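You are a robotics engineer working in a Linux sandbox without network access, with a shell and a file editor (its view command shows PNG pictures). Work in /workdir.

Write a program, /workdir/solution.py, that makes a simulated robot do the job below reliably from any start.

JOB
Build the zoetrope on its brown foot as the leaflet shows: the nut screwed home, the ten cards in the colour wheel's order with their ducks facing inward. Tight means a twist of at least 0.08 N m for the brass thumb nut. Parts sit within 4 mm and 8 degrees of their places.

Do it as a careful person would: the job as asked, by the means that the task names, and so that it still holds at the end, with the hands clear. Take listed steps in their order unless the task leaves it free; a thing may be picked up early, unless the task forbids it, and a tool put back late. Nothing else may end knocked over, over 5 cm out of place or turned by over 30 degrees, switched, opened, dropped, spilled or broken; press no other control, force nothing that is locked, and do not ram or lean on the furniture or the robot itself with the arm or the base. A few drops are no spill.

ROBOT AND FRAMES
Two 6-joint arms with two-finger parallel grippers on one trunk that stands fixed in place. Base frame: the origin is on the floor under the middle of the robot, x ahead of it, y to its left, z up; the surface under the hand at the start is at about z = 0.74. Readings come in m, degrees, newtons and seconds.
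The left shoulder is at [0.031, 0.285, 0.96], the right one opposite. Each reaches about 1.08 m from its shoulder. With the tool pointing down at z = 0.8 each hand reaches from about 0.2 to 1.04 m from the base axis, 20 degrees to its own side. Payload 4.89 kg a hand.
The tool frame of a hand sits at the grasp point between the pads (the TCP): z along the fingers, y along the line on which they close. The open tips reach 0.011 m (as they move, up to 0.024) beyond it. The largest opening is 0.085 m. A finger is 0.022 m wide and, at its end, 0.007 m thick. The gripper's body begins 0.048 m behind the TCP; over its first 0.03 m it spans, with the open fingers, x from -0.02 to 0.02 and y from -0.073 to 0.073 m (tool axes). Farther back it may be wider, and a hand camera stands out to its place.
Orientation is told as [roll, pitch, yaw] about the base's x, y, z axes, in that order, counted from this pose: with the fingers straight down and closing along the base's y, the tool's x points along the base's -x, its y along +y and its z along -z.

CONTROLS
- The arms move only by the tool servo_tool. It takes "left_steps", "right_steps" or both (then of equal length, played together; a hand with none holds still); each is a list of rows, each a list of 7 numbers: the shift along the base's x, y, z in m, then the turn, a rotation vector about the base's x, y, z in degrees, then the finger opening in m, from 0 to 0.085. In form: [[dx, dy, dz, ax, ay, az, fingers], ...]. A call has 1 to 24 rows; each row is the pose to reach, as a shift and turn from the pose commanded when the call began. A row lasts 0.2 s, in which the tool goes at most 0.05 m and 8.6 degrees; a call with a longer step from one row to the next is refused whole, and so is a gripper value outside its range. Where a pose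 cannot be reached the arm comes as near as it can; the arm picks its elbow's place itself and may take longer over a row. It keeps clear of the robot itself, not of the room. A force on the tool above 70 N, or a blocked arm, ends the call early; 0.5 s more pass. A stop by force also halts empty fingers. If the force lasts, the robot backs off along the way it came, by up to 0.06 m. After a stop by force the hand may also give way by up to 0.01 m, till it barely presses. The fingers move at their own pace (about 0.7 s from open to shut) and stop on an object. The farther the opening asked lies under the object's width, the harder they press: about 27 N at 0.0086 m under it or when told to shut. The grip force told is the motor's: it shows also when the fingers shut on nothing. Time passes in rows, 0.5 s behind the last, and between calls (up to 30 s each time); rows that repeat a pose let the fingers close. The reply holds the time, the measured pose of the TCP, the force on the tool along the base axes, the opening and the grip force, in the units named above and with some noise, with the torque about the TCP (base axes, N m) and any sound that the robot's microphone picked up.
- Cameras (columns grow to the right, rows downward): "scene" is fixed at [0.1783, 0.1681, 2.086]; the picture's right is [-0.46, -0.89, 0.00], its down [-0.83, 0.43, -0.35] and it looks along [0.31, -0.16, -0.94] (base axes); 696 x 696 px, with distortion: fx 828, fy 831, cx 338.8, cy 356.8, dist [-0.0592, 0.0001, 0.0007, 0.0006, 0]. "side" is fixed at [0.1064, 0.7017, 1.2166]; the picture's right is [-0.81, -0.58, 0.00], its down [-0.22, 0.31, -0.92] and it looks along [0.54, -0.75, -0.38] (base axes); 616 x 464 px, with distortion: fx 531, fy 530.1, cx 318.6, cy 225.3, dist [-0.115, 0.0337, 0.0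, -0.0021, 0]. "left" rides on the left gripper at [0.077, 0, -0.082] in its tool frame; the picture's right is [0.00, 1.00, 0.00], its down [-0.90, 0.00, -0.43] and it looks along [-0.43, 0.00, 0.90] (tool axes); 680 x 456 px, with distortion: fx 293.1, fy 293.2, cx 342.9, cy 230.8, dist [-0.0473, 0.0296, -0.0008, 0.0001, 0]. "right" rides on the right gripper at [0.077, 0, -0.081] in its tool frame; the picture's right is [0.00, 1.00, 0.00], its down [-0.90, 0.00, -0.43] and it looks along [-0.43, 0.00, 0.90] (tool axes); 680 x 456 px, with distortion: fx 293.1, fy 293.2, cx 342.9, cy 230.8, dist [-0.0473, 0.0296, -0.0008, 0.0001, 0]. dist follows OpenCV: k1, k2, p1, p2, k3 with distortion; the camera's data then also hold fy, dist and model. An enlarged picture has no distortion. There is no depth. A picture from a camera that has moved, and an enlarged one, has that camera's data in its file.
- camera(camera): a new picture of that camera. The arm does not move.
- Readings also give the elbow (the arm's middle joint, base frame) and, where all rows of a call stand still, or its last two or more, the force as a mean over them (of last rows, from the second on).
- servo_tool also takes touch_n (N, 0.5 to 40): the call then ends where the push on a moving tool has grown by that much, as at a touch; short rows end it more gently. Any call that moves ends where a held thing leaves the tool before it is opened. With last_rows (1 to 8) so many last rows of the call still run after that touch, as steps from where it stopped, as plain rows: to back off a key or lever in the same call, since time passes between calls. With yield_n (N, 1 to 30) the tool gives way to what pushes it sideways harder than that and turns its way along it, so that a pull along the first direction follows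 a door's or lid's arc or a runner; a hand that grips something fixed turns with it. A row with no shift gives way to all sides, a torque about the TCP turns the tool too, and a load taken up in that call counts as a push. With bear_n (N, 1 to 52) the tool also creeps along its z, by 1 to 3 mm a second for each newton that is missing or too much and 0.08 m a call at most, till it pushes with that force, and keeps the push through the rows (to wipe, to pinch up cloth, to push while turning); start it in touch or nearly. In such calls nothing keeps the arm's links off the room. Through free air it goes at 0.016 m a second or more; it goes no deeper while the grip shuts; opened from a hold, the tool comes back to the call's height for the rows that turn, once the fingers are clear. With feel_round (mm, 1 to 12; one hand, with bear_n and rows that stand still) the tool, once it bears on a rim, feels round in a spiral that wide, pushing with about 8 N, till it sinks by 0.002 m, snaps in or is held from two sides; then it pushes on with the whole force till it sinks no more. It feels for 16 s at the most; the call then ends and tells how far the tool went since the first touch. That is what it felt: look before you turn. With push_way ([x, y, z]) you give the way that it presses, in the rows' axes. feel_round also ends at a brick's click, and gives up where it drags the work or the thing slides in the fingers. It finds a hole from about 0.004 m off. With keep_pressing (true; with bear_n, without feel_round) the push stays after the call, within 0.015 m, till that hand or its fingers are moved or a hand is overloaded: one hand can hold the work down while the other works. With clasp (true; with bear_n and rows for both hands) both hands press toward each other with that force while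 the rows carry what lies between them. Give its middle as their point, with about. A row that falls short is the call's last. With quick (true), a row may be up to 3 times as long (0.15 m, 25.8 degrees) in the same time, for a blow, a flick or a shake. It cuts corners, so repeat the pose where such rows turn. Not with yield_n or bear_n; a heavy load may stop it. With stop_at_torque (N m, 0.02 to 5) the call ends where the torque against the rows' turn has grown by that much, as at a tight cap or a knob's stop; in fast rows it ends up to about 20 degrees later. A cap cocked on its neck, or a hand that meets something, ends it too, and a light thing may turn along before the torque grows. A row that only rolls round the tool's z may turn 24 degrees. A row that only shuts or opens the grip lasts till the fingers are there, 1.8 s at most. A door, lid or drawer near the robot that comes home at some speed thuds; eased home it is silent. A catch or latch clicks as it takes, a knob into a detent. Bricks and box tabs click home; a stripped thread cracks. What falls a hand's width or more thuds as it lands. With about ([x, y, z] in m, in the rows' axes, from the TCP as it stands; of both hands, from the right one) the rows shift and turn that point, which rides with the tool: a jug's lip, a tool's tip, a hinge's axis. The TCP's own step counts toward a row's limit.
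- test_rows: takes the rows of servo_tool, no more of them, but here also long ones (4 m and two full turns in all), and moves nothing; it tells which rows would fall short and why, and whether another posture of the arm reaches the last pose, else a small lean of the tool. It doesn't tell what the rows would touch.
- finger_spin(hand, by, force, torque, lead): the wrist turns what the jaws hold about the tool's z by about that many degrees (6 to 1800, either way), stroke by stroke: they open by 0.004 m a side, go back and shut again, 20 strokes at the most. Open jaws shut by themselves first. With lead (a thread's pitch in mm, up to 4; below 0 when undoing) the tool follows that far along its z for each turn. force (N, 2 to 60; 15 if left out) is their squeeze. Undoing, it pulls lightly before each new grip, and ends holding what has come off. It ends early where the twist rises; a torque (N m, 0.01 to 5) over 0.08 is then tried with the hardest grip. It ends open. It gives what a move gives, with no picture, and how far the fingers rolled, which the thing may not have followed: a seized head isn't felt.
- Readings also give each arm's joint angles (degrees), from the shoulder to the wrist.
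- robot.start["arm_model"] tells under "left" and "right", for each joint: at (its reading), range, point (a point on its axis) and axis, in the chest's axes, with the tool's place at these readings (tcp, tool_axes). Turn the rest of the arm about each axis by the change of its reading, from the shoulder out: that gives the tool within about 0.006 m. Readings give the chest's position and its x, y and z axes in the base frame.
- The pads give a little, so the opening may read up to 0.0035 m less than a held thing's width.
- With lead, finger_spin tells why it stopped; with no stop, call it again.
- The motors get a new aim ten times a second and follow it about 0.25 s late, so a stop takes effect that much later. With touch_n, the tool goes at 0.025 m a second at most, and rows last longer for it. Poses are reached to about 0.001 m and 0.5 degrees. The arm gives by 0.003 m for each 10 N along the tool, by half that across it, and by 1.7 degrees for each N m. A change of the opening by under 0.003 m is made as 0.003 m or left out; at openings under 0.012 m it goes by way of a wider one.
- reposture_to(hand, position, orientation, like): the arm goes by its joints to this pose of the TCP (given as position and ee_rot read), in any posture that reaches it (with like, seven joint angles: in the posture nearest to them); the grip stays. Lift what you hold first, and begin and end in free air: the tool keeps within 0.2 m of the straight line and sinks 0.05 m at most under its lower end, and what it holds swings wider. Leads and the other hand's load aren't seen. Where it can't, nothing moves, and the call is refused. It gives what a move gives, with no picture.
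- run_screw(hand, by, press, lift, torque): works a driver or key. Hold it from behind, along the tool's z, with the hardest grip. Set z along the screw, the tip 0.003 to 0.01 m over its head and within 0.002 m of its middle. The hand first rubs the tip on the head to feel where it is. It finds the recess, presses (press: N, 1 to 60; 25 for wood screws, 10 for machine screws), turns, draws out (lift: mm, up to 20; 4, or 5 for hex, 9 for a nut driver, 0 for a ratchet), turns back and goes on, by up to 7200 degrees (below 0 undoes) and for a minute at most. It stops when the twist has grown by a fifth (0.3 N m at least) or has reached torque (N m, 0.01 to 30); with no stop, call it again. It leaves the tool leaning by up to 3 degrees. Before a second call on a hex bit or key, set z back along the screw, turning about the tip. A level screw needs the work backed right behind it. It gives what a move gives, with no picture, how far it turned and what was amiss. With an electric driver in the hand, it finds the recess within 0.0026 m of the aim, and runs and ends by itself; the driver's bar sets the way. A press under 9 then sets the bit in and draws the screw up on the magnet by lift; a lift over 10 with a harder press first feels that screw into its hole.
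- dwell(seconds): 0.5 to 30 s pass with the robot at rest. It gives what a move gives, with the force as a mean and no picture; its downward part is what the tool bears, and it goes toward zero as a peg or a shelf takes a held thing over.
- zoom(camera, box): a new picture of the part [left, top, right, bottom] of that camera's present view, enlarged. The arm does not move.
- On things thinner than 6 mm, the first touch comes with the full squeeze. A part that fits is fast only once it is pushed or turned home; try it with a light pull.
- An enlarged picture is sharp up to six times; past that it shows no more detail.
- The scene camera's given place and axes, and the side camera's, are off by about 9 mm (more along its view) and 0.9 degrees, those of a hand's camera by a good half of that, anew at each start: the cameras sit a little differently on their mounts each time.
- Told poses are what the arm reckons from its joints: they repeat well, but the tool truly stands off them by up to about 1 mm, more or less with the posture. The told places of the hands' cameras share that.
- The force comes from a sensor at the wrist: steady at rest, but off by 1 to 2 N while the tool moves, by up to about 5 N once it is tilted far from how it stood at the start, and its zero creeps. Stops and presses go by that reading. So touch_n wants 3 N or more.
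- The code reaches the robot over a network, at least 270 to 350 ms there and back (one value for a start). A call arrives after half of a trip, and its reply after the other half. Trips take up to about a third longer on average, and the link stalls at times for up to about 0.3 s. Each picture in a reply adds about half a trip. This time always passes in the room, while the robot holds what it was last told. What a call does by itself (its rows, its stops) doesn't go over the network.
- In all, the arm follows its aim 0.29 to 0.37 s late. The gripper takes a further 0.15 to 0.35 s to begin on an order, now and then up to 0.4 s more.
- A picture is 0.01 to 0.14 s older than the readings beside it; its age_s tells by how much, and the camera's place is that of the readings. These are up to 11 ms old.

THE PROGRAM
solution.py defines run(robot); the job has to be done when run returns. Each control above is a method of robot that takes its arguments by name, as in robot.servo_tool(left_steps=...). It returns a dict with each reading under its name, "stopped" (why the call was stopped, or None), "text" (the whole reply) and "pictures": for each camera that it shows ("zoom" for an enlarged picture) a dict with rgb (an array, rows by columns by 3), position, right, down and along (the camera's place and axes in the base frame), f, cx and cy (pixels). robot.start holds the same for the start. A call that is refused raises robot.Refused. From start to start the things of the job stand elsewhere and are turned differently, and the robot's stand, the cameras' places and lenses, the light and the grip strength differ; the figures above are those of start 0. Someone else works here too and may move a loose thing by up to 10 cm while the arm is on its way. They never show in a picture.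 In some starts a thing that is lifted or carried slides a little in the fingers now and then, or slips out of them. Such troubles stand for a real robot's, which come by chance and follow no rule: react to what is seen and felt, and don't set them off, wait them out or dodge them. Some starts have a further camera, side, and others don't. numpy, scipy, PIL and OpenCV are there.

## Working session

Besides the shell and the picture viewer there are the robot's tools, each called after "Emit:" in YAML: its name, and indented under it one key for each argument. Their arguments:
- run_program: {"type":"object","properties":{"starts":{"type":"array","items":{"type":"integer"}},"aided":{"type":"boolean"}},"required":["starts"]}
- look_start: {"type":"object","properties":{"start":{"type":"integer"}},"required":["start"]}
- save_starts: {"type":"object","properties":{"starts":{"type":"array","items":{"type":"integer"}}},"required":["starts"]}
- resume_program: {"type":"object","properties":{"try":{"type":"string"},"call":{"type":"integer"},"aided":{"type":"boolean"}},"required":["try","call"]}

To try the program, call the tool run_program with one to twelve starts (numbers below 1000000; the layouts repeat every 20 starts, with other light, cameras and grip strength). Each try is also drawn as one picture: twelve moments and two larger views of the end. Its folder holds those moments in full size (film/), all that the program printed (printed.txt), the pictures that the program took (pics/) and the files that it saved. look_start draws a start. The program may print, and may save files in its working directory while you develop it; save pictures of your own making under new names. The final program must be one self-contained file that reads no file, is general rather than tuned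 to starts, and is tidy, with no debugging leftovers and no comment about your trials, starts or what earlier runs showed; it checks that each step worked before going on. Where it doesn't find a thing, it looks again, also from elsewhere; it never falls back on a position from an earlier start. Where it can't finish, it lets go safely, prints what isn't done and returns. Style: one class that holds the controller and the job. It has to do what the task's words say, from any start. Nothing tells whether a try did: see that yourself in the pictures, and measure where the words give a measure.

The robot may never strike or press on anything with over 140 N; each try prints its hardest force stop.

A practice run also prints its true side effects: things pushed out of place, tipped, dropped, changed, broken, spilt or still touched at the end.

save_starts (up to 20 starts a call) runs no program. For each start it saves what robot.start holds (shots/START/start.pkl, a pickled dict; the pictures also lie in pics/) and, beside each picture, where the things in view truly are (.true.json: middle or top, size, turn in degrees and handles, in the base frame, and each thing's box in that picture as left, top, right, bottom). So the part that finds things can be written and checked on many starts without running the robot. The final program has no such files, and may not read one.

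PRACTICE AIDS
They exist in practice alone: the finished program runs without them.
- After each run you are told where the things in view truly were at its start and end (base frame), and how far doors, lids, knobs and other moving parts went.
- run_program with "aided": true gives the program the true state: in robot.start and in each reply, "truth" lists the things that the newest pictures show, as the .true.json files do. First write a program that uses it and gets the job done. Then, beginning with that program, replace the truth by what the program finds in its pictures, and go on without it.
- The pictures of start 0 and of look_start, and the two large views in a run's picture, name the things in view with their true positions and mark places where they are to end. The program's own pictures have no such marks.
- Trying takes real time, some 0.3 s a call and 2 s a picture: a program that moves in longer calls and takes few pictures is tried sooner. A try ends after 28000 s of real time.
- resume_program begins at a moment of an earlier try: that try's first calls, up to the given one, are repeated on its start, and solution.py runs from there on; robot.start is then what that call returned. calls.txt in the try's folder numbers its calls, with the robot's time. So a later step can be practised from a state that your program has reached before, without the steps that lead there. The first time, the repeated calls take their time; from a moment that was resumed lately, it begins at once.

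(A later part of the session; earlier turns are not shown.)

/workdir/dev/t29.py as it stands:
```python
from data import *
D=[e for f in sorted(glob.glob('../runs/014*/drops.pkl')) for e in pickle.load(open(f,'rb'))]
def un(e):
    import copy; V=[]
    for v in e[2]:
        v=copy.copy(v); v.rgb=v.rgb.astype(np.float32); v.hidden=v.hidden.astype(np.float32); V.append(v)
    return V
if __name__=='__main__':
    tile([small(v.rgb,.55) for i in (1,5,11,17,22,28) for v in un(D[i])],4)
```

```bash
cd /workdir/dev; sed -n 380,730p src/c_job.py
```

```text
                camera = np.array([x - back, RACK_CORNERS[:, 1].mean(), 0.26])
                self.travel("right", self.within_reach("right", self.viewpoint("right", camera)))
                view = self.look("right")
                places += [pose([x, y, RACK_FLOOR], turn(90)) for y in ys]
                colours += [card_colour(view, place, (0.066, 0.068, 0.07)) for place in places[len(colours):]]
            if all(colour is not None for colour in colours):
                names, worst = name_colours(colours, 0)
                print('rack', names, round(worst, 2))  #DBG
                if worst < 0.45:
                    self.rack = dict(zip(names, places))
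                    return
        raise RuntimeError("the cards were not all found in the rack")

    def read_wheel(self):
        """The colours of the wheel, clockwise."""
        radii = np.array([0.026, 0.033, 0.04])[:, None, None]
        sectors = [WHEEL + radii * heading(np.array([-8.0, 0.0, 8.0]) - 36 * k) for k in range(10)]
        for back in (0.04, 0.08, 0.0):
            self.travel("left", self.viewpoint("left", WHEEL + [-back, -0.02, 0.27]))
            view = self.look("left")
            names, worst = name_colours([tones(view, np.median(sample(view.rgb, project(view, sector), 0.0), (0, 1)))
                                         for sector in sectors], 1)
            print('wheel', names, round(worst, 2))  #DBG
            if worst < 0.45:
                return names
        raise RuntimeError("the colour wheel could not be read")

    def read_drum(self, hand):
        """Looks down into the drum and notes where cards stand in it; returns the drum's pose."""
        near = self.close_up(hand, self.look_down_axis(hand, 0.31, 12), self.axis + 0.09 * UP, 0.09)
        self.standing = cards_in_drum(near, self.axis)
        self.say(hand, 'standing', self.standing)  #DBG
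        drum = pose(self.axis + DRUM * UP, turn(min(self.standing, default=0)))
        return drum if self.standing else fit_disc(near, drum, [0.0015, 0.0015, 0.0005, 0.8, 0.8, 20])[0]

    def swing(self, hand, degrees):
        """Turns the drum by the card that the hand holds in it."""
        here, pivot = self.tool(hand), pose(self.axis)
        shares = (1 - np.cos(np.linspace(0, np.pi, max(11, int(abs(degrees) / 3)))[1:])) / 2
        return self.play(hand, [pivot @ pose(rotation=turn(degrees * share)) @ inverse(pivot) @ here
                                for share in (*shares, 1)])

    def leave_card(self, hand, opening=0.013):
        self.set_fingers(hand, opening)
        self.move(hand, self.tool(hand) @ pose([0, 0, -CARD_PINCH - 0.012]), step=0.012, settle=0)

    def reseat_card(self, hand, drum, way, swing=0.0):
        """Takes a card in the drum between the pads, which leans it inward; if asked, turns the drum by it."""
        slot = slot_pose(drum, way)
        tools = [slot @ tool_pose([0, 0, CARD_HEIGHT - 0.016 + tip_reach(0)], yaw) for yaw in (0, 180)]
        tool = min(tools, key=lambda option: abs(tool_angles(option)[0] + swing / 2))
        self.opening[hand] = 0.024
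        self.travel(hand, tool @ pose([0, 0, -0.03]), 0.17, settle=2)
        self.look(hand)
        if self.bring(hand, np.eye(4), tool, 0.008, 0.0006, touch_n=4):
            self.set_fingers(hand, 0.0)
            self.say(hand, 'pinched', round(way))  #DBG
            if swing and self.holds(hand, "card"):
                self.move(hand, self.tool(hand) @ pose([0, 0, 0.009]), step=0.0015, touch_n=4)
                self.swing(hand, swing)
        self.leave_card(hand, 0.016)

    def next_slot(self, hand, order):
        """Notes which cards are in, and has the next one's slot near the station; returns its bearing."""
        for _ in range(5):
            drum = self.read_drum(hand)
            ends = [way for way in self.standing if (way - 36) % 360 not in self.standing]
            if len(ends) > 1:
                continue
            self.done = [step for step in self.done if step not in order] + order[:len(self.standing)]
            if not ends:
                return bearing(slot_pose(drum, STATION)[:3, 3] - self.axis)
            off = wrap(STATION + 36 - ends[0])
            if abs(off) < 18:
                return STATION - off
            self.reseat_card(hand, drum, ends[0], np.clip(off, -90, 90))
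        raise RuntimeError("the cards in the drum are not as they should be")

    def take_card(self, colour):
        """Grips a card in the rack with the right hand."""
        place = self.rack.pop(colour)
        tool, self.lost = place @ TOP_GRIP, place[:3, 3]
        self.opening["right"] = opening_for("card")
        self.travel("right", shifted(tool, 0.04 * UP), 0.155, settle=2, apart=0.15)
        self.look("right")
        if not self.grip("right", "card", place, tool):
            return False
        self.held["right"] = pose([0, 0, self.tool("right")[2, 3] - RACK_FLOOR], DOWN)
        return True

    def measure_card(self, watch, edge_on):
        """Finds where the card sits in the right hand's fingers, by a view of its face and one of its edge."""
        guess = self.carried("right")
        near = self.close_up("left", watch, apply(guess, 0.025 * UP), 0.06)
        motions = raster(spread(0.008, 0.001), 0, np.arange(-0.028, 0.01, 0.001), 0, spread(12, 2), 0)
        place, _, share = fit_card(near, guess, motions, [0.005, 0.0002, 0.02, 0.2, 8, 0.2])
        place, _, edge = fit_card_edge(edge_on, place if share > 0.4 else guess)
        self.say("right", 'card', (six_of(inverse(guess) @ place) * [1e3, 1e3, 1e3, 57.3, 57.3, 57.3]).round(1), 'share %.2f %.2f' % (share, edge))  #DBG
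        self.held["right"] = inverse(self.tool("right")) @ place

    def insert_card(self, watch, way):
        """Puts the right hand's card into the slot at this bearing; returns that slot, or None if the card is lost."""
        hand, guess = "right", pose(self.axis + DRUM * UP, turn(way))
        outside = shifted(slot_pose(guess, way), 0.028 * UP + 0.02 * heading(way))
        for attempt in range(6):
            if not self.move(hand, self.tool(hand) @ pose([0, 0, -0.016]), step=0.005, settle=0):
                tool = outside @ inverse(self.held[hand])
                self.travel(hand, tool, tool[2, 3] + 0.028, settle=2, apart=0.15)
            if not self.holds(hand, "card"):
                return None
            near = self.close_up(hand, self.look(hand), self.axis + (DRUM + RIM) * UP, 0.095)
            drum, _, share = fit_disc(near, guess, [0.0015, 0.0015, 0.0005, 0.8, 0.8, 20])
            self.say(hand, 'drum', (drum[:3, 3] * 1000).round(1), 'yaw %.1f tilt %.1f share %.2f' % (wrap(bearing(drum[:3, 0]) - way, 36), tilt_of(drum), share))  #DBG
            slot = slot_pose(drum, way)
            self.measure_card(watch, near)
            aim = slot @ pose([0, (0, 0, 0.0008, -0.0008, 0.0016, -0.0016)[attempt], 0.012])
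            if self.bring(hand, self.held[hand], aim, 0.008, touch_n=4):
                self.move(hand, self.carried(hand) @ pose([0, 0, -0.0135]) @ inverse(self.held[hand]),
                          step=0.0015, touch_n=4)
            self.say(hand, 'in slot', ((inverse(slot) @ self.carried(hand))[:3, 3] * 1000).round(1))  #DBG
            if not self.holds(hand, "card"):
                return None
            if np.linalg.norm((self.carried(hand) - slot)[:3, 3]) < 0.0025:
                return slot
        raise RuntimeError("a card would not go into its slot")

    def set_card(self, colour, watch, way, last):
        """Puts the held card in and turns the next slot to the station; True if it is then seen to stand there."""
        slot = self.insert_card(watch, way)
        self.lost = self.tool("right")[:3, 3]
        if slot is None:
            self.set_fingers("right", opening_for("card"))
            return False
        stopped = not last and self.swing("right", STATION + 36 - bearing(slot[:3, 3] - self.axis))
        place = self.carried("right")
        self.leave_card("right")
        seen = card_colour(self.close_up("left", watch, place[:3, 3], 0.06), place, (0.013, 0.015, 0.017))
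        print('   seen', colour, seen, None if seen is None else colour_miss(seen, colour, 0.8).round(2))  #DBG
        return not stopped and seen is not None and colour_miss(seen, colour, 0.8) < 0.3

    def set_cards(self, order):
        for _ in range(10):
            way, watch = self.next_slot("right", order), None
            rest = [colour for colour in order if colour not in self.done]
            if not rest:
                return
            for colour in rest:
                if colour not in self.rack or not self.take_card(colour):
                    self.recover_card(colour)
                    way, watch = self.next_slot("left", order), None
                watch = watch or self.watch_from("left")
                if not self.set_card(colour, watch, way, colour == order[-1]):
                    self.say("right", 'ANOMALY', colour)  #DBG
                    break
                self.done.append(colour)
                way = STATION
        raise RuntimeError("the cards could not all be put in")

    def straighten_cards(self, hand):
        """Leans inward every card that leans out, where it would catch the band."""
        for _ in range(4):
            drum = self.read_drum(hand)
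            ways = [way for way, lean in self.standing.items() if lean > 1.2]
            for way in ways:
                self.reseat_card(hand, drum, way)
            if not ways:
                return

    # ------------------------------------------------------------ a card that has fallen

    def circle_round(self, point, half):
        """Close-ups of a place from five sides."""
        hand, views = "left" if point[1] > 0.1 else "right", []
        self.opening[hand] = WIDE
        middle = np.clip(-self.posture(hand, tool_pose(point))[1], -25, 25)
        for yaw in middle + np.array([-140, -70, 0, 70, 140]):
            camera = np.minimum(point * [1, 1, 0] - 0.17 * heading(yaw) + 0.25 * UP, [0.2, 1, 1])
            self.travel(hand, self.within_reach(hand, self.viewpoint(hand, camera, yaw)), settle=2)
            views.append(self.close_up(hand, self.look(hand), point, half))
        return views

    def find_card(self, colour):
        """The pose of the middle of a card that has fallen."""
        point = self.lost * [1, 1, 0]
        for half in (0.14, 0.06):
            views = self.circle_round(point, half)
            place, share, score = search_card(views, colour, point)
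            self.note(colour, views, point, place, share)  #DBG
            point = place[:3, 3]
        return place

    def hand_over(self):
        """Passes the card that the left hand holds by its width to the right hand; True if that then holds it."""
        held = self.held["left"]
        card = pose([-0.07, 0.15, 0.13], turn(-25, 45) @ turn(0 if held[2, 1] < 0 else 180))
        self.make_room("right", pose(self.axis))
        self.travel("left", card @ inverse(held), 0.2, settle=2, apart=0)
        if not self.holds("left", "width"):
            return False
        card = self.carried("left")
        self.opening["right"] = 0.026
        self.travel("right", card @ TOP_GRIP @ pose([0, 0, -0.05]), 0.24, apart=0)
        if not self.grip("right", "card", card, card @ TOP_GRIP):
            return False
        self.held["right"] = inverse(TOP_GRIP)
        self.set_fingers("left", 0.056)
        self.move("left", self.tool("left") @ pose([0, 0, -0.07]), step=0.02)
        return self.holds("right", "card")

    def plan_rescue(self, middle):
        """The most direct grip that there is room for: ready for the drum, ready to hand over, or any."""
        upright = middle @ inverse(CARD_MIDDLE) @ TOP_GRIP
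        plans = [self.plan_grip("card", [(upright, 0.0)] * int(tilt_of(upright) > 145), ["right"]),
                 self.plan_grip("width", edge_grips("width", middle, (90, 270), (-0.5,)), ["left"])]
        for plan in plans:
            if plan and plan.room > 0.003:
                return plan, True
        plans = [self.plan_grip(name, edge_grips(name, middle, range(0, 360, 15), spread(1, 0.25)))
                 for name in ("width", "length")]
        return min(filter(None, plans), key=lambda plan: plan.cost, default=None), False

    def recover_card(self, colour):
        """Gets a fallen card back into the right hand, by way of a free spot and the left hand if need be."""
        for _ in range(7):
            middle = self.find_card(colour)
            plan, ready = self.plan_rescue(middle)
            if plan is None:
                continue
            hand, self.lost = plan.hand, middle[:3, 3]
            self.opening[hand] = opening_for(plan.name)
            self.travel(hand, plan.tool @ pose([0, 0, -0.07]), 0.17, settle=2)
            self.look(hand)
            if not self.grip(hand, plan.name, middle @ inverse(CARD_MIDDLE), plan.tool):
                continue
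            outward = (middle[:3, 3] - self.axis) * [1, 1, 0]
            outward *= 0.15 * (0.07 < np.linalg.norm(outward) < 0.125)
            self.move(hand, shifted(self.tool(hand), 0.025 * UP + outward), step=0.005, touch_n=5)
            if ready and self.holds(hand, plan.name) and (hand == "right" or self.hand_over()):
                return
            self.lost = self.lay_down(hand) if self.holds(hand, plan.name) else self.tool(hand)[:3, 3]
        raise RuntimeError(f"the {colour} card fell and could not be taken up again")

    # ------------------------------------------------------------ band

    def measure_band(self, hand, watch, slack):
        """Finds where the band sits in the fingers, by both hands' cameras."""
        view = self.look(hand)
        guess = view.tool @ self.held[hand]
        place, _, share = fit_band([view, self.close_up(other_hand(hand), watch, guess[:3, 3], 0.1)], guess, slack)
        self.say(hand, 'band held', (six_of(inverse(guess) @ place) * [1e3, 1e3, 1e3, 57.3, 57.3, 57.3]).round(1), (place[:3, 3] * 1000).round(1), 'tilt %.1f share %.2f' % (tilt_of(place), share))  #DBG
        if share > 0.2:
            self.held[hand] = inverse(view.tool) @ place

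    def lower_band(self, hand, watch):
        """Lowers the held band over the cards as far as the fingers can go; True if it is round them all."""
        goal = self.level_goal(hand, self.axis + (CARD_TOPS + 0.022) * UP)
        for _ in range(2):
            tool = goal @ inverse(self.held[hand])
            self.travel(hand, tool, tool[2, 3], settle=2, apart=0.1)
            if not self.holds(hand, "band"):
                return False
            self.measure_band(hand, watch, [0.01, 0.01, 0.01, 8, 8, 1e-3])
        if self.bring(hand, self.held[hand], shifted(goal, -0.019 * UP), touch_n=4):
            room = apply(self.tool(hand), [0, 0, tip_reach(0)])[2] - CARD_TOPS - 0.0015
            self.move(hand, shifted(self.tool(hand), -room * UP), step=0.002, touch_n=3)
        if not self.holds(hand, "band"):
            return False
        self.measure_band(hand, watch, [0.003, 0.003, 0.006, 5, 5, 1e-3])
        return apply(self.carried(hand), circle(BAND_INNER, 0)[:, :3])[:, 2].max() < CARD_TOPS - 0.006

    def put_on_band(self, hand, watch):
        """Lets the held band down over the cards, unless it is lost on the way."""
        for _ in range(3):
            if self.lower_band(hand, watch) or not self.holds(hand, "band"):
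                self.set_fingers(hand, 0.016)
                self.move(hand, self.rise(hand, 0.19), step=0.02)
                return
            self.move(hand, shifted(self.tool(hand), 0.04 * UP), step=0.01)
            self.make_room(hand, pose(self.axis))
            self.straighten_cards(other_hand(hand))
            watch = self.watch_from(other_hand(hand))
        raise RuntimeError("the band would not go over the cards")

    def band_on_drum(self):
        """The band's pose if it lies on the drum, at its place or caught on the cards; else None."""
        views = [self.watch_from(hand) for hand in HANDS]
        views = [self.close_up(hand, view, self.axis + 0.08 * UP, 0.11) for hand, view in zip(HANDS, views)]
        guesses = [pose(self.axis + height * UP) for height in (BAND_SEAT, CARD_TOPS)]
        guesses += [pose(self.axis + 0.09 * UP, lean) for lean in leanings([20])]
        place, _, share = best_of([fit_band(views, guess, [0.006, 0.006, 0.01, 6, 6, 1e-3]) for guess in guesses])
        self.say("right", 'band on drum', (place[:3, 3] * 1000).round(1), 'tilt %.1f share %.2f' % (tilt_of(place), share))  #DBG
        return place if share > 0.22 else None

    def set_band(self):
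        caught = None
        self.straighten_cards("right")
        for _ in range(6):
            hand = self.pick("band", caught)
            if hand is None:
                continue
            self.put_on_band(hand, self.watch_from(other_hand(hand)))
            caught = self.band_on_drum()
            if caught is not None and caught[2, 3] < BAND_SEAT + 0.004 and tilt_of(caught) < 4:
                return
        raise RuntimeError("the band could not be put on")

    # ------------------------------------------------------------ the whole job

    def build(self):
        self.set_up()
        self.read_rack()
        self.travel("right", self.within_reach("right", tool_pose([0.09, -0.2, 0.23])))
        self.survey.append(self.look("right"))
        self.take_stock()
        self.view_spindle("right")
        for name in PARTS:
            hand = self.mount_part(name)
            self.done.append(name)
        self.screw_nut(hand)
        self.done.append("tightening")
        order = self.read_wheel()
        self.set_cards(order)
        self.set_band()
        self.done.append("band")
        self.set_cards(order)

    def clear_hands(self):
        """Sets down whatever is still held and takes both hands away from the work."""
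        for hand in self.board:
            if self.held[hand] is not None and self.width(hand) > 0.001:
                self.lay_down(hand)
            elif not self.opening[hand]:
                self.set_fingers(hand, self.width(hand) + 0.012)
        for hand in self.board:
            self.park(hand)

    def run(self):
        for stage in (self.build, self.clear_hands):
            try:
                stage()
            except (RuntimeError, self.robot.Refused) as trouble:
                print("Stopped:", trouble)
        missing = [step + " card" * (step in COLOURS) for step in (*PARTS, "tightening", *COLOURS, "band")
                   if step not in self.done]
        print("Not done: " + ", ".join(missing) if missing else "The zoetrope is built.")


def run(robot):
    Zoetrope(robot).run()
```

```bash
cd /workdir/dev; cat src/a_parts.py src/a_search.py; cat t36.py harness.py
```

```text
# ---------------------------------------------------------------- the parts in pictures

PIVOT = pose([0, 0, 0.004])  # a card leans about this point of it
SLOT = pose([SLOT_RADIUS, 0, SLOT_FLOOR], turn(90)) @ PIVOT


def white_of(view):
    """The colour that a grey as bright as the mat would have in this view."""
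    pixels = project(view, plane_points(np.zeros(3), MAT, 0.005))
    colours = sample(view.rgb, pixels, 0.0)[in_sight(view, pixels)]
    colours = colours[blueness(colours) > 0.08]
    return (np.median(colours, 0) + 8) / MAT_COLOUR if len(colours) > 30 else np.full(3, 150.0)


def tones(view, rgb):
    """Brightness, redness and blueness on a log scale, free of the exposure and the colour cast."""
    level = np.log((rgb + 8) / view.white)
    return level[..., 1], level[..., 0] - level[..., 1], level[..., 2] - level[..., 1]


def ramp(value, zero, one):
    return np.clip((value - zero) / (one - zero), 0, 1)


def likeness(view, rgb, name):
    """How well colours suit a part, from 0 to 1."""
    light, red, blue = tones(view, rgb)
    if name == "bead":
        return ramp(light, 0.1, 0.3) * ramp(np.hypot(red, blue), 0.22, 0.12)
    if name == "washer":
        return (0.6 + 0.4 * ramp(light, -0.1, -0.3)) * ramp(np.hypot(red, blue), 0.22, 0.12)
    if name == "nut":
        return ramp(blue, -0.65, -0.85) * ramp(red, 0.55, 0.45)
    if name == "band":
        return ramp(red, 0.45, 0.75) * ramp(blue, -0.4, -0.25)
    return ramp(light, -0.05, 0.2) * ramp(red - blue, -0.15, -0.02)


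def ring_mean(image, inner, outer, step):
    reach = int(outer / step) + 1
    distance = np.hypot(*np.mgrid[-reach:reach + 1, -reach:reach + 1]) * step
    kernel = ((distance >= inner) & (distance <= outer)).astype(np.float32)
    return cv2.filter2D(image.astype(np.float32), -1, kernel / kernel.sum())


def darkness(rgb, size):
    """How much darker than its surroundings each pixel of a thin feature is."""
    green = np.log(rgb[..., 1] + 8)
    return cv2.morphologyEx(green, cv2.MORPH_BLACKHAT, np.ones((size, size), np.uint8))


def score_map(view, name, points, step):
    """How much each point of a level raster looks like the middle of the part's top."""
    pixels = project(view, points)
    seen = in_sight(view, pixels)
    rgb = sample(view.rgb, pixels, 0.0)
    like = likeness(view, rgb, name) * seen
    if name == "band":
        score = 1.5 * (ring_mean(like, 0.070, 0.078, step) - ring_mean(like, 0, 0.05, step))
        return score, ring_mean(seen, 0.07, 0.078, step) > 0.6
    if name == "disc":
        slots = ramp(darkness(rgb, 5), 0.05, 0.3) * seen
        score = 2 * (ring_mean(slots, 0.062, 0.071, step) - ring_mean(slots, 0.02, 0.048, step))
        return score * ring_mean(like, 0, 0.052, step), ring_mean(seen, 0.06, 0.07, step) > 0.7
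    part = PARTS[name]
    score = ring_mean(like, part.hole + 0.001, part.radius - 0.001, step)
    score -= ring_mean(like, part.radius + 0.004, part.radius + 0.008, step)
    score -= (0.2 if name == "washer" else 0.6) * ring_mean(like, 0, part.hole - 0.001, step)
    if name == "washer":
        score *= 1 - 0.6 * (np.linalg.norm((points - WHEEL)[..., :2], axis=-1) < 0.02)
    return score, ring_mean(seen, 0, part.radius, step) > 0.95


def terrain(points, with_disc):
    """The height of what a loose thing would lie on at each of these places."""
    flat = points[..., :2]
    floor = np.where((np.abs(flat) < MAT + 0.002).all(-1), 0.0, -BOARD_THICKNESS)
    floor[((flat > RACK_CORNERS[0]) & (flat < RACK_CORNERS[1])).all(-1)] = RACK_TOP
    floor[np.linalg.norm(flat - FOOT_PLACE[:2], axis=-1) < FOOT_RADIUS] = DRUM + SLOT_FLOOR if with_disc else FOOT_TOP
    return floor


def candidates(views, name, with_disc, middle=(0, 0), half=(0.3, 0.5)):
    """The likeliest places for a part, best first."""
    step = 0.002 if name in ("band", "disc") else 0.001
    top = {"band": BAND_HEIGHT / 2, "disc": RIM}.get(name) or PARTS[name].height
    points = plane_points(np.array([*middle[:2], top]), half, step)
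    floors = terrain(points, with_disc)
    score = np.zeros(floors.shape, np.float32)
    for floor in np.unique(floors):
        maps = [score_map(view, name, points + floor * UP, step) for view in views]
        total = sum(np.clip(score, 0, None) ** 2 * seen for score, seen in maps)
        score[floors == floor] = np.sqrt(total / np.maximum(sum(seen for _, seen in maps), 1))[floors == floor]
    peaks = np.argwhere((score == cv2.dilate(score, np.ones((25, 25), np.uint8))) & (score > 0.15))
    peaks = sorted(peaks.tolist(), key=lambda peak: -score[peak[0], peak[1]])
    print('   cand', name, [((points[i, j][:2] * 1000).round().tolist(), floors[i, j], round(float(score[i, j]), 2)) for i, j in peaks[:3]])  #DBG
    return [points[i, j] + (floors[i, j] - top) * UP for i, j in peaks]


def edge_finder(measure=None, least=0.06):
    """Finds the step in each profile: any change of colour, or a fall of the measure from inside to outside."""
    def finder(profile, offsets, scale):
        inside, outside = profile(offsets - 1), profile(offsets + 1)
        if measure is None:
            step = np.linalg.norm(np.log((inside + 30) / (outside + 30)), axis=-1)
        else:
            step = measure(inside) - measure(outside)
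        step = np.nan_to_num(step)
        rows = np.arange(len(step))
        best = (step * np.exp(-0.5 * np.linspace(-1, 1, step.shape[1]) ** 2)).argmax(1)
        weight = np.clip(step - 0.6 * step[rows, best, None], 0, None) + 1e-9
        weight *= np.abs(offsets - offsets[rows, best, None]) < 2.5
        good = (step[rows, best] > least) & (best > 0) & (best < step.shape[1] - 1)
        return (weight * offsets).sum(1) / weight.sum(1), good
    return finder


def brightness(rgb):
    return np.log(rgb.mean(-1) + 30)


def redness(rgb):
    return np.log((rgb[..., 0] + 20) / (rgb[..., 1] + 20))


def reversed_outline(outline):
    return outline * [1, 1, 1, -1, -1, -1]


def wall_faces_camera(view, placement, outline):
    camera = apply(inverse(placement), view.pose[:3, 3])
    return ((camera - outline[:, :3])[:, :2] * outline[:, :2]).sum(1) > 0


def ring_outline(name):
    part = PARTS[name]

    def outline(view, placement):
        lower, upper = (circle(part.radius, height) for height in part.wall)
        return np.vstack([upper, circle(part.hole, part.height, 36), lower[wall_faces_camera(view, placement, lower)]])
    return outline


def band_outline(view, placement):
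    """The edges between the band's red and what lies behind it."""
    outer, inner = circle(BAND_OUTER, 0, 180), reversed_outline(circle(BAND_INNER, 0, 180))
    outer[:, 2] = np.where(wall_faces_camera(view, placement, outer), 0, BAND_HEIGHT)
    inner[:, 2] = np.where(wall_faces_camera(view, placement, inner), BAND_HEIGHT, 0)
    return np.vstack([outer, inner])


def decagon(apothem, height, half=0.015, step=0.004):
    """The middle stretch of each of ten sides, the first of which faces along x."""
    side = segment((apothem, -half, height), (apothem, half, height), step)
    return np.vstack([np.hstack([side[:, :3] @ turn(36 * k).T, side[:, 3:] @ turn(36 * k).T]) for k in range(10)])


def disc_outline():
    """The edges of the rim's bright top, of the slots below it and of the hub's hole."""
    falling = [decagon(0.075, RIM), decagon(0.0633, RIM), decagon(0.0646, RIM - 0.002)]
    rising = [decagon(0.056, RIM), decagon(0.0687, RIM), decagon(0.0674, RIM - 0.002),
              circle(PARTS["disc"].hole, PARTS["disc"].height, 36)]
    return np.vstack(falling + [reversed_outline(edge) for edge in rising])


def leanings(degrees):
    """No lean, and a lean by each of these angles toward eight sides."""
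    return [np.eye(3)] + [Rotation.from_rotvec(angle * heading(way), degrees=True).as_matrix()
                          for angle in degrees for way in range(0, 360, 45)]


def raster(*ranges):
    """The motions for every combination of shifts along x, y, z (m) and turns about them (degrees)."""
    six = np.stack(np.meshgrid(*ranges, indexing="ij"), -1).reshape(-1, 6).astype(float)
    motions = np.tile(np.eye(4), (len(six), 1, 1))
    motions[:, :3, 3], motions[:, :3, :3] = six[:, :3], Rotation.from_rotvec(six[:, 3:], degrees=True).as_matrix()
    return motions


def spread(half, step):
    return np.arange(-round(half / step), round(half / step) + 1) * step


def placed(places, points):
    """The points as they lie for each of many poses."""
    return points @ places[:, :3, :3].transpose(0, 2, 1) + places[:, None, :3, 3]


def edge_scores(view, outline, guesses, width, normal=UP, plain=False):
    """For each guess, how much of its outline, which lies across this normal, runs along a change of colour.

    With plain, only those points count that have one and the same colour on their inner side.
    """
    scale = view.f / ((guesses[len(guesses) // 2, :3, 3] - view.pose[:3, 3]) @ view.pose[:3, 2])
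    level = cv2.GaussianBlur(np.log(view.rgb + 30), (0, 0), max(0.7, 0.4 * width * scale))
    outward = width * np.cross(outline[:, 3:], normal)
    scores = []
    for batch in np.array_split(guesses, len(guesses) // 2000 + 1):
        pixels = [project(view, placed(batch, outline[:, :3] + side)) for side in (-outward, outward)]
        inside, outside = (sample(level, side) for side in pixels)
        score = np.tanh(np.linalg.norm(inside - outside, axis=-1) / 0.25) * in_sight(view, pixels[0])
        if plain:
            score *= np.exp(-np.square((inside - np.median(inside, 1, keepdims=True)) / 0.25).sum(-1))
        scores.append(np.nan_to_num(score).mean(1))
    return np.concatenate(scores)


def best_guess(view, outline, guesses, *how):
    return guesses[edge_scores(view, outline, guesses, *how).argmax()]


def fit_ring(view, name, guess, slack, motions):
    outline = ring_outline(name)
    start = best_guess(view, outline(view, guess)[::2], guess @ motions, 0.0007)
    return fit_outline([view], outline, guess, slack, (0.002, 0.001, 0.0007), edge_finder(), start)


def card_outline():
    """The edges round the coloured part of a card's face: its foot, its sides and the white oval's rim."""
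    x, y, angles = CARD_WIDTH / 2, CARD_THICKNESS / 2, np.radians(np.arange(190, 351, 8))
    oval = np.c_[0.0165 * np.cos(angles), np.full(len(angles), y), 0.0418 + 0.0225 * np.sin(angles)]
    along = np.gradient(oval, axis=0)
    return np.vstack([segment((-x, y, 0.003), (-x, y, CARD_HEIGHT), 0.002), segment((x, y, CARD_HEIGHT), (x, y, 0.003), 0.002),
                      segment((x - 0.003, y, 0), (0.003 - x, y, 0), 0.001),
                      np.hstack([oval, along / np.linalg.norm(along, axis=1, keepdims=True)])])


def fit_card(view, guess, motions, slack):
    outline = card_outline()
    start = best_guess(view, outline, guess @ motions, 0.0008, FACING, True)
    return fit_outline([view], outline[outline[:, 2] < 0.04], guess, slack, (0.0015, 0.001, 0.0006),
                       edge_finder(least=0.03), start)


def fit_card_edge(view, guess):
    """Corrects the plane of a card that the camera sees edge on against the mat."""
    x, y = -CARD_WIDTH / 2, CARD_THICKNESS / 2 + 0.0002
    outline = np.vstack([segment((x, y, 0.03), (x, y, 0.004), 0.001), segment((x, -y, 0.004), (x, -y, 0.03), 0.001)])
    return fit_outline([view], outline, guess, [1e-5, 0.001, 1e-5, 0.01, 0.01, 0.01], (0.002, 0.001, 0.0008),
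                       edge_finder(lambda rgb: -blueness(rgb), 0.03))


def card_colour(view, place, heights):
    """Redness and blueness of a card's face at these heights on it, or None if they are not in sight."""
    points = [[x, CARD_THICKNESS / 2, z] for x in np.linspace(-0.014, 0.014, 9) for z in heights]
    pixels = project(view, apply(place, points))[None]
    colours = sample(view.rgb, pixels)[in_sight(view, pixels)]
    return np.array(tones(view, np.median(colours, 0))[1:]) if len(colours) > 5 else None


def colour_miss(tone, colour, palest):
    """How far redness and blueness lie from a card's colour, which the light may have paled or deepened."""
    known = np.array(COLOURS[colour][0])
    share = np.clip(tone @ known / (known @ known + 1e-6), palest, 2.5)
    return np.linalg.norm(tone - share[..., None] * known, axis=-1)


def cards_in_drum(view, axis):
    """The outward lean of each card that a view down the axis shows in the drum, by its bearing."""
    x, y, leans = CARD_WIDTH / 2, CARD_THICKNESS / 2, spread(5, 0.5)
    top = np.vstack([segment((-x, side, CARD_HEIGHT), (x, side, CARD_HEIGHT), 0.003) for side in (-y, y)])
    sides = np.vstack([segment((side, y, 0.02), (side, y, CARD_HEIGHT), 0.004) for side in (-x, x)])
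    play = SLOT @ raster(spread(0.001, 0.001), 0, 0, leans, 0, 0) @ inverse(PIVOT)
    places = (pose(axis + DRUM * UP) @ raster(0, 0, 0, 0, 0, range(360))[:, None] @ play).reshape(-1, 4, 4)
    scores = (edge_scores(view, top, places, 0.0007) * edge_scores(view, sides, places, 0.001, FACING)).reshape(360, -1)
    first = np.square(scores.max(1)).reshape(10, 36).sum(0).argmax()
    print('   drum scores', scores[first::36].max(1).round(2))  #DBG
    return {way: leans[scores[way].argmax() % len(leans)] for way in range(first, 360, 36) if scores[way].max() > 0.58}


def name_colours(samples, kind):
    """Gives each of ten samples its own colour's name; also returns the worst mismatch."""
    known = np.array([values[kind] for values in COLOURS.values()])
    cost = np.linalg.norm(np.array(samples)[:, None] - known, axis=-1)
    rows, columns = linear_sum_assignment(cost ** 2)
    return [list(COLOURS)[k] for k in columns], cost[rows, columns].max()


def fit_band(views, guess, slack):
    return fit_outline(views, band_outline, guess, slack, (0.016, 0.008, 0.004, 0.002, 0.001),
                       edge_finder(redness, 0.12))


def disc_on_axis(view, axis):
    """The level pose on the axis at which the disc's outline fits into the mat's blue."""
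    places = pose(axis + DRUM * UP) @ raster(0, 0, np.arange(0, 0.05, 0.002), 0, 0, 0)
    rings = (project(view, placed(places, circle(radius, RIM)[:, :3])) for radius in (0.074, 0.080))
    inner, outer = (blueness(sample(view.rgb, ring, 0.0)).mean(1) for ring in rings)
    return places[(outer - inner).argmax()]


def fit_disc(view, guess, slack):
    """The disc's pose: first roughly by the dark slots, then exactly by the edges."""
    scale = view.f / ((guess[:3, 3] - view.pose[:3, 3]) @ view.pose[:3, 2])
    dark = cv2.GaussianBlur(ramp(darkness(view.rgb, int(0.008 * scale) | 1), 0.05, 0.5), (0, 0), 0.0008 * scale)
    slots = decagon(SLOT_RADIUS, RIM - 0.002, 0.018, 0.006)[:, :3]
    dividers = SLOT_RADIUS / np.cos(np.radians(18)) * heading(np.arange(18, 360, 36)) + RIM * UP

    def ranked(places):
        slot, divider = (sample(dark, project(view, placed(places, marks)), 0.0).mean(1) for marks in (slots, dividers))
        return places[np.argsort(0.3 * divider - slot)]

    shifts = spread(slack[0], 0.002)
    level = raster(shifts, shifts, 0, 0, 0, range(-18, 18, 4))
    starts = [ranked(guess @ pose(rotation=lean) @ level)[:3] for lean in leanings([10] if slack[3] > 4 else [])]
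    fits = []
    for place in ranked(np.concatenate(starts))[:8]:
        for size in (1.0, 1.0, 1.0, 0.5, 0.5):
            steps = np.minimum(slack, size * np.array([0.001, 0.001, 0.002, 1.5, 1.5, 1.5]))
            place = ranked(place @ raster(*np.outer(steps, [0, -1, 1])))[0]
        turned = guess @ pose(rotation=turn(bearing((inverse(guess) @ place)[:3, 0])))
        fits.append(fit_outline([view], disc_outline(), turned, slack, (0.0015, 0.001, 0.0006, 0.0006),
                                edge_finder(brightness, 0.02), place))
        if fits[-1][2] > 0.6:
            break
    return best_of(fits)


# ---------------------------------------------------------------- a card that has fallen

CARD_MIDDLE = pose([0, 0, CARD_HEIGHT / 2])


def card_likeness(view, colour):
    """How well each pixel suits a card's colour, however pale; colours that fill the view count for little."""
    light, red, blue = tones(view, cv2.GaussianBlur(view.rgb, (0, 0), 1.0))
    known = np.array(COLOURS[colour][0])
    share = np.clip((red * known[0] + blue * known[1]) / (known @ known + 1e-6), 0.5, 1.3)
    like = np.exp(-((red - share * known[0]) ** 2 + (blue - share * known[1]) ** 2) / 0.2 ** 2)
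    bins = tuple(np.clip((tone + 2) / step, 0, 59).astype(int) for tone, step in ((light, 0.15), (red, 0.07), (blue, 0.07)))
    counts = np.zeros((60, 60, 60))
    np.add.at(counts, bins, 1.0 / like.size)
    common = uniform_filter(counts, 3)[bins] * 27
    return (like / (1 + (common / 0.06) ** 2) * (1 - view.hidden)).astype(np.float32)


def card_rim(inset=0.0, step=0.004):
    """A card's edges round its middle."""
    corners = np.array([[-1, 0, -1], [-1, 0, 1], [1, 0, 1], [1, 0, -1]]) * [CARD_WIDTH / 2 - inset, 0, CARD_HEIGHT / 2 - inset]
    return np.vstack([segment(corners[k - 1], corners[k], step) for k in range(4)])


def card_scores(views, images, places):
    """How well the card's colour ends at its edges, for each of many poses of its middle."""
    inside, outside = card_rim(0.004, 0.007)[:, :3], card_rim(-0.005, 0.009)[:, :3]
    inside = inside[np.abs(inside[:, 2]) > 0.02]
    total = 0.0
    for view, image in zip(views, images):
        sight = places[:, :3, 3] - view.pose[:3, 3]
        facing = np.abs((sight * places[:, :3, 1]).sum(1)) / np.linalg.norm(sight, axis=1)
        within, round_it = (sample(image, project(view, placed(places, points)), 0.0).mean(1) for points in (inside, outside))
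        total = total + np.sqrt(facing) * (within - round_it)
    return total / len(views)


def search_card(views, colour, middle):
    """The pose of the middle of a card that lies anyhow near a place, and how well it matches."""
    sharp = [card_likeness(view, colour) for view in views]
    soft, blurred = ([cv2.GaussianBlur(image, (0, 0), size * view.f / 0.25) for view, image in zip(views, sharp)]
                     for size in (0.003, 0.01))
    points = np.concatenate([plane_points(np.r_[middle[:2], z], (0.18, 0.18), 0.006) for z in np.arange(0, 0.09, 0.012)])
    votes = sum(np.sqrt(sample(image, project(view, points), 0.0)) for view, image in zip(views, blurred)).ravel()
    points = points.reshape(-1, 3)
    turns = np.array([pose(rotation=turn(yaw, roll) @ turn(pitch=spin)) for roll in range(0, 91, 18)
                      for yaw in range(0, 360, 20 if roll < 70 else 45 if roll < 90 else 360) for spin in range(0, 180, 20)])
    shifts = raster(*[spread(0.012, 0.012)] * 3, 0, 0, 0)
    fits = []
    for _ in range(3):
        peak = points[votes.argmax()]
        votes[np.linalg.norm((points - peak) * [1, 1, 0.4], axis=1) < 0.025] = 0
        places = (pose(peak) @ shifts[:, None] @ turns).reshape(-1, 4, 4)
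        scores = np.concatenate([card_scores(views, soft, batch) for batch in np.array_split(places, 8)])
        for place in places[np.argsort(-scores)[:60:6]]:
            for size in (1.0, 1.0, 0.6, 0.6, 0.3, 0.3):
                trials = place @ raster(*np.outer(size * np.array([0.005] * 3 + [10] * 3), [0, -1, 1]))
                place = trials[card_scores(views, soft if size > 0.5 else sharp, trials).argmax()]
            place, _, share = fit_outline(views, card_rim(step=0.002), place, [0.004] * 3 + [8] * 3,
                                          (0.004, 0.003, 0.002, 0.002), edge_finder())
            fits.append((place, share, share * card_scores(views, sharp, place[None])[0]))
    return best_of(fits)
from t29 import *
import time
R=pickle.load(open('R.pkl','rb')) 
class A(Zoetrope):
    def __init__(s):
        s.board={h:pose([.68,.035,.756]) for h in HANDS}; s.mount={h:pose([.077,0,-.082]) for h in HANDS}; s.axis=FOOT_PLACE; s.loose={'band':pose([.1,.3,0])}; s.done=['bead','disc']; s.standing={w:0 for w in (306,342,18,54)}
z=A(); print(z.free_spot())
for i,e in enumerate(D):
    P,s,sc=search_card(un(e),e[0],e[1])
    if np.linalg.norm(P[:3,3]-e[3]['p'])>.004: continue
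    z.rack={c:p for k,(c,p) in enumerate(e[5].items()) if any(np.linalg.norm(t['p']-p[:3,3]-.036*UP)<.003 for t in e[4]) and c!=e[0]}
    t=time.time(); print('--',i,e[0],(P[:3,3]*1e3).round(),e[3]['tilt']); z.plan_rescue(P); print('%.1fs'%(time.time()-t))
import pickle, time, os, glob, json, numpy as np, cv2
def read_log(path):
    out=[]
    with open(path,'rb') as f:
        while True:
            try: e=pickle.load(f)
            except EOFError: return out
            if isinstance(e,list): return e
            out.append(e)
class Rec:
    """records replies; optionally replays the first n of an earlier log, then goes live"""
    def __init__(s,robot=None,replay=None,n=None,out='log.pkl'):
        s.r=robot; s.f=open(out,'wb') if robot is not None else None; s.k=0; s.t0=time.time()
        s.old=read_log(replay) if replay else None
        s.n=n if n is not None else (len(s.old)-1 if s.old else 0)
        s.start=s.unpack(s.old[0][2]) if s.old else robot.start
        s.put(s.old[0] if s.old else ('start',{},s.pack(s.start))); s.truth={}; s.note(s.start)
        s.Refused=robot.Refused if robot is not None else type('Refused',(Exception,),{})
    def put(s,e):
        if s.f: pickle.dump(e,s.f); s.f.flush()
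    def note(s,r):
        s.now=r.get('truth') or []
        for t in s.now: s.truth[t['name']]=t
        if s.f and s.k>s.n and any(w in r.get('text','') for w in('sound','heard','thud','crack','click')): print('SOUND',s.k,r['text'][-160:].replace('\n','|'))
    def pack(s,r):
        r=dict(r); r['pictures']={k:{**P,'rgb':cv2.imencode('.png',np.ascontiguousarray(P['rgb']),[cv2.IMWRITE_PNG_COMPRESSION,1])[1]} for k,P in (r.get('pictures') or {}).items()}; return r
    @staticmethod
    def unpack(r):
        r=dict(r); r['pictures']={k:{**P,'rgb':cv2.imdecode(P['rgb'],1)} for k,P in r['pictures'].items()}; return r
    def __getattr__(s,name):
        if name.startswith('__'): raise AttributeError(name)
        def f(**k):
            s.k+=1
            if s.old and s.k<=s.n:
                e=s.old[s.k]
                if e[0]!=name: raise EOFError(f'replay diverged at {s.k}: {e[0]} recorded, {name} asked')
                s.put(e); r=s.unpack(e[2])
            elif s.r is None: raise EOFError('end of log')
            else:
                r=getattr(s.r,name)(**k); s.put((name,k,s.pack(r)))
            s.note(r); return r
        return f
    def save(s):
        s.f.close(); print('real %.0f calls %d'%(time.time()-s.t0,s.k))
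class Dropper:
    """lets go of the held thing after so many further rows, as a slip would"""
    def __init__(s,robot): s.r=robot; s.start=robot.start; s.Refused=robot.Refused; s.left=None; s.w={}
    def __getattr__(s,name): return getattr(s.r,name)
    def servo_tool(s,**k):
        h='left' if 'left_steps' in k else 'right'; rows=k[h+'_steps']
        if s.left is not None and s.hand==h and rows[0][6]<s.w[h]:
            if s.left<len(rows):
                n=s.left; s.left=None; rows=rows+[rows[-1]]*3; grip=rows[0][6]
                rows=rows[:n]+[r[:6]+[max(.013,s.w[h]+.008)] for r in rows[n:n+3]]
                s.r.servo_tool(**{h+'_steps':rows[:24]}); r=dict(s.r.servo_tool(**{h+'_steps':[[0]*6+[grip]]*5})); r['stopped']='INJECTED drop'; s.w[h]=r[h+'_grip_width']; return r
            s.left-=len(rows)
        r=s.r.servo_tool(**k); s.w[h]=r[h+'_grip_width']; return r
```

```bash
cd /workdir/dev; cat build.sh t29.py t30.py ed.py data.py; sed -i "s/s.standing={w:0 for w in (306,342,18,54)}/s.standing={w:0 for w in (306,342,18,54)}; s.rack={}/" t36.py; ./build.sh; time python t36.py; nproc; free -g
```

```text
#!/bin/bash
cd /workdir/dev; cat src/*.py > sol.py
from data import *
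D=[e for f in sorted(glob.glob('../runs/014*/drops.pkl')) for e in pickle.load(open(f,'rb'))]
def un(e):
    import copy; V=[]
    for v in e[2]:
        v=copy.copy(v); v.rgb=v.rgb.astype(np.float32); v.hidden=v.hidden.astype(np.float32); V.append(v)
    return V
if __name__=='__main__':
    tile([small(v.rgb,.55) for i in (1,5,11,17,22,28) for v in un(D[i])],4)
from t29 import *
import time,sys
ims=[]; idx=[int(a) for a in sys.argv[1:]] or range(len(D)); R={}
for i in idx:
    e=D[i]; V=un(e); t0=time.time(); P,s,sc=search_card(V,e[0],e[1]); t=e[3]
    err=np.linalg.norm(P[:3,3]-t['p'])*1000; tl=np.degrees(np.arccos(abs(P[2,2]))); tt=min(t['tilt'],180-t['tilt'])
    bad=err>3.5 or abs(tl-tt)>6; R[i]=P
    print(i,e[0],'err %.1f tilt %.0f/%d share %.2f score %.2f'%(err,tl,tt,s,sc),'BAD'*bool(bad),end=' | ' if i%2==0 else '\n')
    if bad: ims+=[small(draw(v,card_rim(),P),.4) for v in V[:2]]+[small(card_likeness(v,e[0])*255,.4) for v in V[:2]]
print(time.time()-t0); pickle.dump(R,open('R.pkl','wb'))
if ims: tile(ims[:32],4)
def sub(p,old,new,count=1):
    p='/workdir/dev/src/'+p; s=open(p).read(); assert old in s,(p,old); open(p,'w').write(s.replace(old,new,count))
def cut(p,a,b,new):
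    p='/workdir/dev/src/'+p; s=open(p).read(); i=s.index(a); j=s.index(b,i); open(p,'w').write(s[:i]+new+s[j:])
import pickle,glob,sys
from sol import *
from harness import Rec
np.set_printoptions(precision=4,suppress=True,linewidth=170)
def save(n,im): cv2.imwrite(n,np.clip(np.nan_to_num(im),0,255).astype(np.uint8)[...,::-1])
def tile(ims,cols,name='m.jpg'):
    h=max(i.shape[0] for i in ims); w=max(i.shape[1] for i in ims); M=np.zeros(((len(ims)+cols-1)//cols*h,cols*w,3),np.float32)
    for k,i in enumerate(ims): M[k//cols*h:k//cols*h+i.shape[0],k%cols*w:k%cols*w+i.shape[1]]=i if i.ndim==3 else i[...,None]
    save('/workdir/dev/'+name,M)
def small(im,s): return cv2.resize(np.nan_to_num(im),None,fx=s,fy=s,interpolation=cv2.INTER_AREA if s<1 else cv2.INTER_CUBIC)
def load(d):
    L=pickle.load(open(d+'/log.pkl','rb')); out,sv=pickle.load(open(d+'/views.pkl','rb')); V=[]
    for tag,h,k,P,T,truth in out:
        v=make_view(Rec.unpack(L[k][2])['pictures']['zoom']); v.pose=P; v.tool=T; v.tag=tag; v.hand=h
        C=np.array(truth['zoetrope foot']['centre'])+[0.06,0,0]; C[2]=0.756
        v.truth={n:{**t,'p':np.array(t['centre'])-C} for n,t in truth.items() if 'centre' in t}
        w=[e[2][h+'_grip_width'] for e in L[:k] if h+'_grip_width' in e[2]][-1]
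        v.hidden=np.zeros(v.rgb.shape[:2],np.float32)
        for box in finger_boxes(w):
            cv2.fillConvexPoly(v.hidden,cv2.convexHull(np.clip(project(v,apply(v.tool,box_corners(box))),-9999,9999).astype(np.int32)),1.0)
        v.white=V[-1].white if 'zoom' in tag else white_of(v)
        V.append(v)
    return V
RUNS=sorted(glob.glob('/workdir/runs/010_*'))
def draw(v,outline,P,col=(255,0,0),im=None):
    im=v.rgb.copy() if im is None else im
    for u in project(v,apply(P,outline[:,:3])):
        if np.abs(u).max()<2000: cv2.circle(im,(int(round(u[0])),int(round(u[1]))),1,col,-1)
    return im
[-0.12  0.18  0.  ]
-- 1 brown [ -72. -114.   16.] 105
plan card 0 None
plan width 2 ('left', array([-42., -13., -15.]), 'cost 12.59 clear -0.6 spare 267')
plan width 60 ('right', array([132.,  13., -15.]), 'cost 4.71 clear 1.7 spare 199')
plan length 80 ('right', array([ 53., -15., -17.]), 'cost 0.65 clear 14.0 spare 377')
0.6s
-- 4 white [ -74. -360.   15.] 111
plan card 0 None
plan width 2 None
plan width 104 ('right', array([-91.,  -0.,   6.]), 'cost -0.40 clear 23.1 spare 382')
plan length 0 None
0.1s
-- 9 yellow [  16. -259.   18.] 90
plan card 0 None
plan width 2 None
plan width 46 ('right', array([-0., -2., -0.]), 'cost -0.32 clear 13.9 spare 258')
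plan length 50 ('right', array([-90.,   0.,  13.]), 'cost 1.63 clear 8.6 spare 279')
0.4s
-- 10 teal [ -24. -265.   43.] 3
plan card 0 None
plan width 0 None
plan width 86 ('right', array([1., 0., 4.]), 'cost 2.20 clear 5.3 spare 269')
plan length 0 None
0.3s
-- 11 green [-58. -93.  35.] 43
plan card 0 None
plan width 0 None
plan width 64 ('right', array([ 73.,  28., -23.]), 'cost 3.53 clear 4.6 spare 200')
plan length 0 None
0.4s
-- 13 purple [  43. -225.   52.] 2
plan card 1 ('right', array([-92.,  -1.,   0.]), 'cost -0.37 clear 22.4 spare 209')
plan width 0 None
0.0s
-- 15 red [ -38. -114.   32.] 29
plan card 1 ('right', array([17., 29.,  0.]), 'cost 2.43 clear 2.7 spare 268')
plan width 0 None
plan width 86 ('right', array([107.,   0.,   1.]), 'cost 0.32 clear 18.1 spare 248')
plan length 0 None
0.4s
-- 19 pink [ -63. -234.   19.] 90
plan card 0 None
plan width 2 ('left', array([-1., -0., -0.]), 'cost 10.82 clear 0.0 spare 82')
plan width 78 ('right', array([-1., -0., -0.]), 'cost -0.26 clear 17.1 spare 328')
plan length 70 ('right', array([89., -0.,  0.]), 'cost 0.97 clear 8.5 spare 332')
0.6s
-- 21 brown [-52. -91.  35.] 24
plan card 1 ('right', array([157.,  22.,  -6.]), 'cost 9.75 clear 0.0 spare 134')
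plan width 0 None
plan width 104 ('right', array([-116.,   -6.,   23.]), 'cost 2.05 clear 9.2 spare 299')
plan length 0 None
0.8s
-- 22 green [-48. -93.  34.] 43
plan card 0 None
plan width 0 None
plan width 62 ('right', array([-128.,  -25.,   19.]), 'cost 2.17 clear 9.4 spare 247')
plan length 0 None
0.5s
-- 23 white [ -39. -330.   19.] 90
plan card 0 None
plan width 2 None
plan width 70 ('right', array([-92.,   1.,  -1.]), 'cost -0.26 clear 18.7 spare 333')
plan length 64 ('right', array([-2., -1., -1.]), 'cost 0.07 clear 10.8 spare 354')
0.4s
-- 24 red [  12. -145.   18.] 90
plan card 0 None
plan width 2 ('left', array([ 0.,  0., -1.]), 'cost 2.97 clear 5.2 spare 86')
0.0s
-- 25 green [-57. -92.  34.] 40
plan card 0 None
plan width 0 None
plan width 82 ('right', array([75., 19., -9.]), 'cost 2.90 clear 4.7 spare 228')
plan length 0 None
0.7s
-- 27 pink [ -71. -132.   52.] 0
plan card 1 None
plan width 0 None
plan width 90 ('right', array([119.,   0.,   0.]), 'cost 0.31 clear 15.0 spare 287')
plan length 0 None
0.2s
-- 28 white [ -76. -148.   21.] 87
plan card 0 None
plan width 2 ('left', array([-45.,  -0.,   3.]), 'cost 10.57 clear 0.0 spare 132')
plan width 84 ('right', array([135.,   0.,  -3.]), 'cost 0.33 clear 12.5 spare 292')
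plan length 70 ('right', array([45.,  3.,  0.]), 'cost 0.08 clear 12.4 spare 307')
0.5s
-- 29 teal [-58. -97.  45.] 46
plan card 0 None
plan width 0 None
plan width 88 ('right', array([ 80.,   8., -15.]), 'cost 0.97 clear 10.8 spare 278')
plan length 0 None
0.6s
2
               total        used        free      shared  buff/cache   available
Mem:               3           0           3           0           0           3
Swap:              0           0           0
real	1m15.151s
user	1m15.101s
sys	0m0.204s
```

```bash
cd /workdir/dev; ./build.sh; cp sol.py sol016.py; df -h /workdir | tail -1; du -sh ../runs
```

```text
/dev/vda        252G  5.9G   76G   8% /
3.9G	../runs
```

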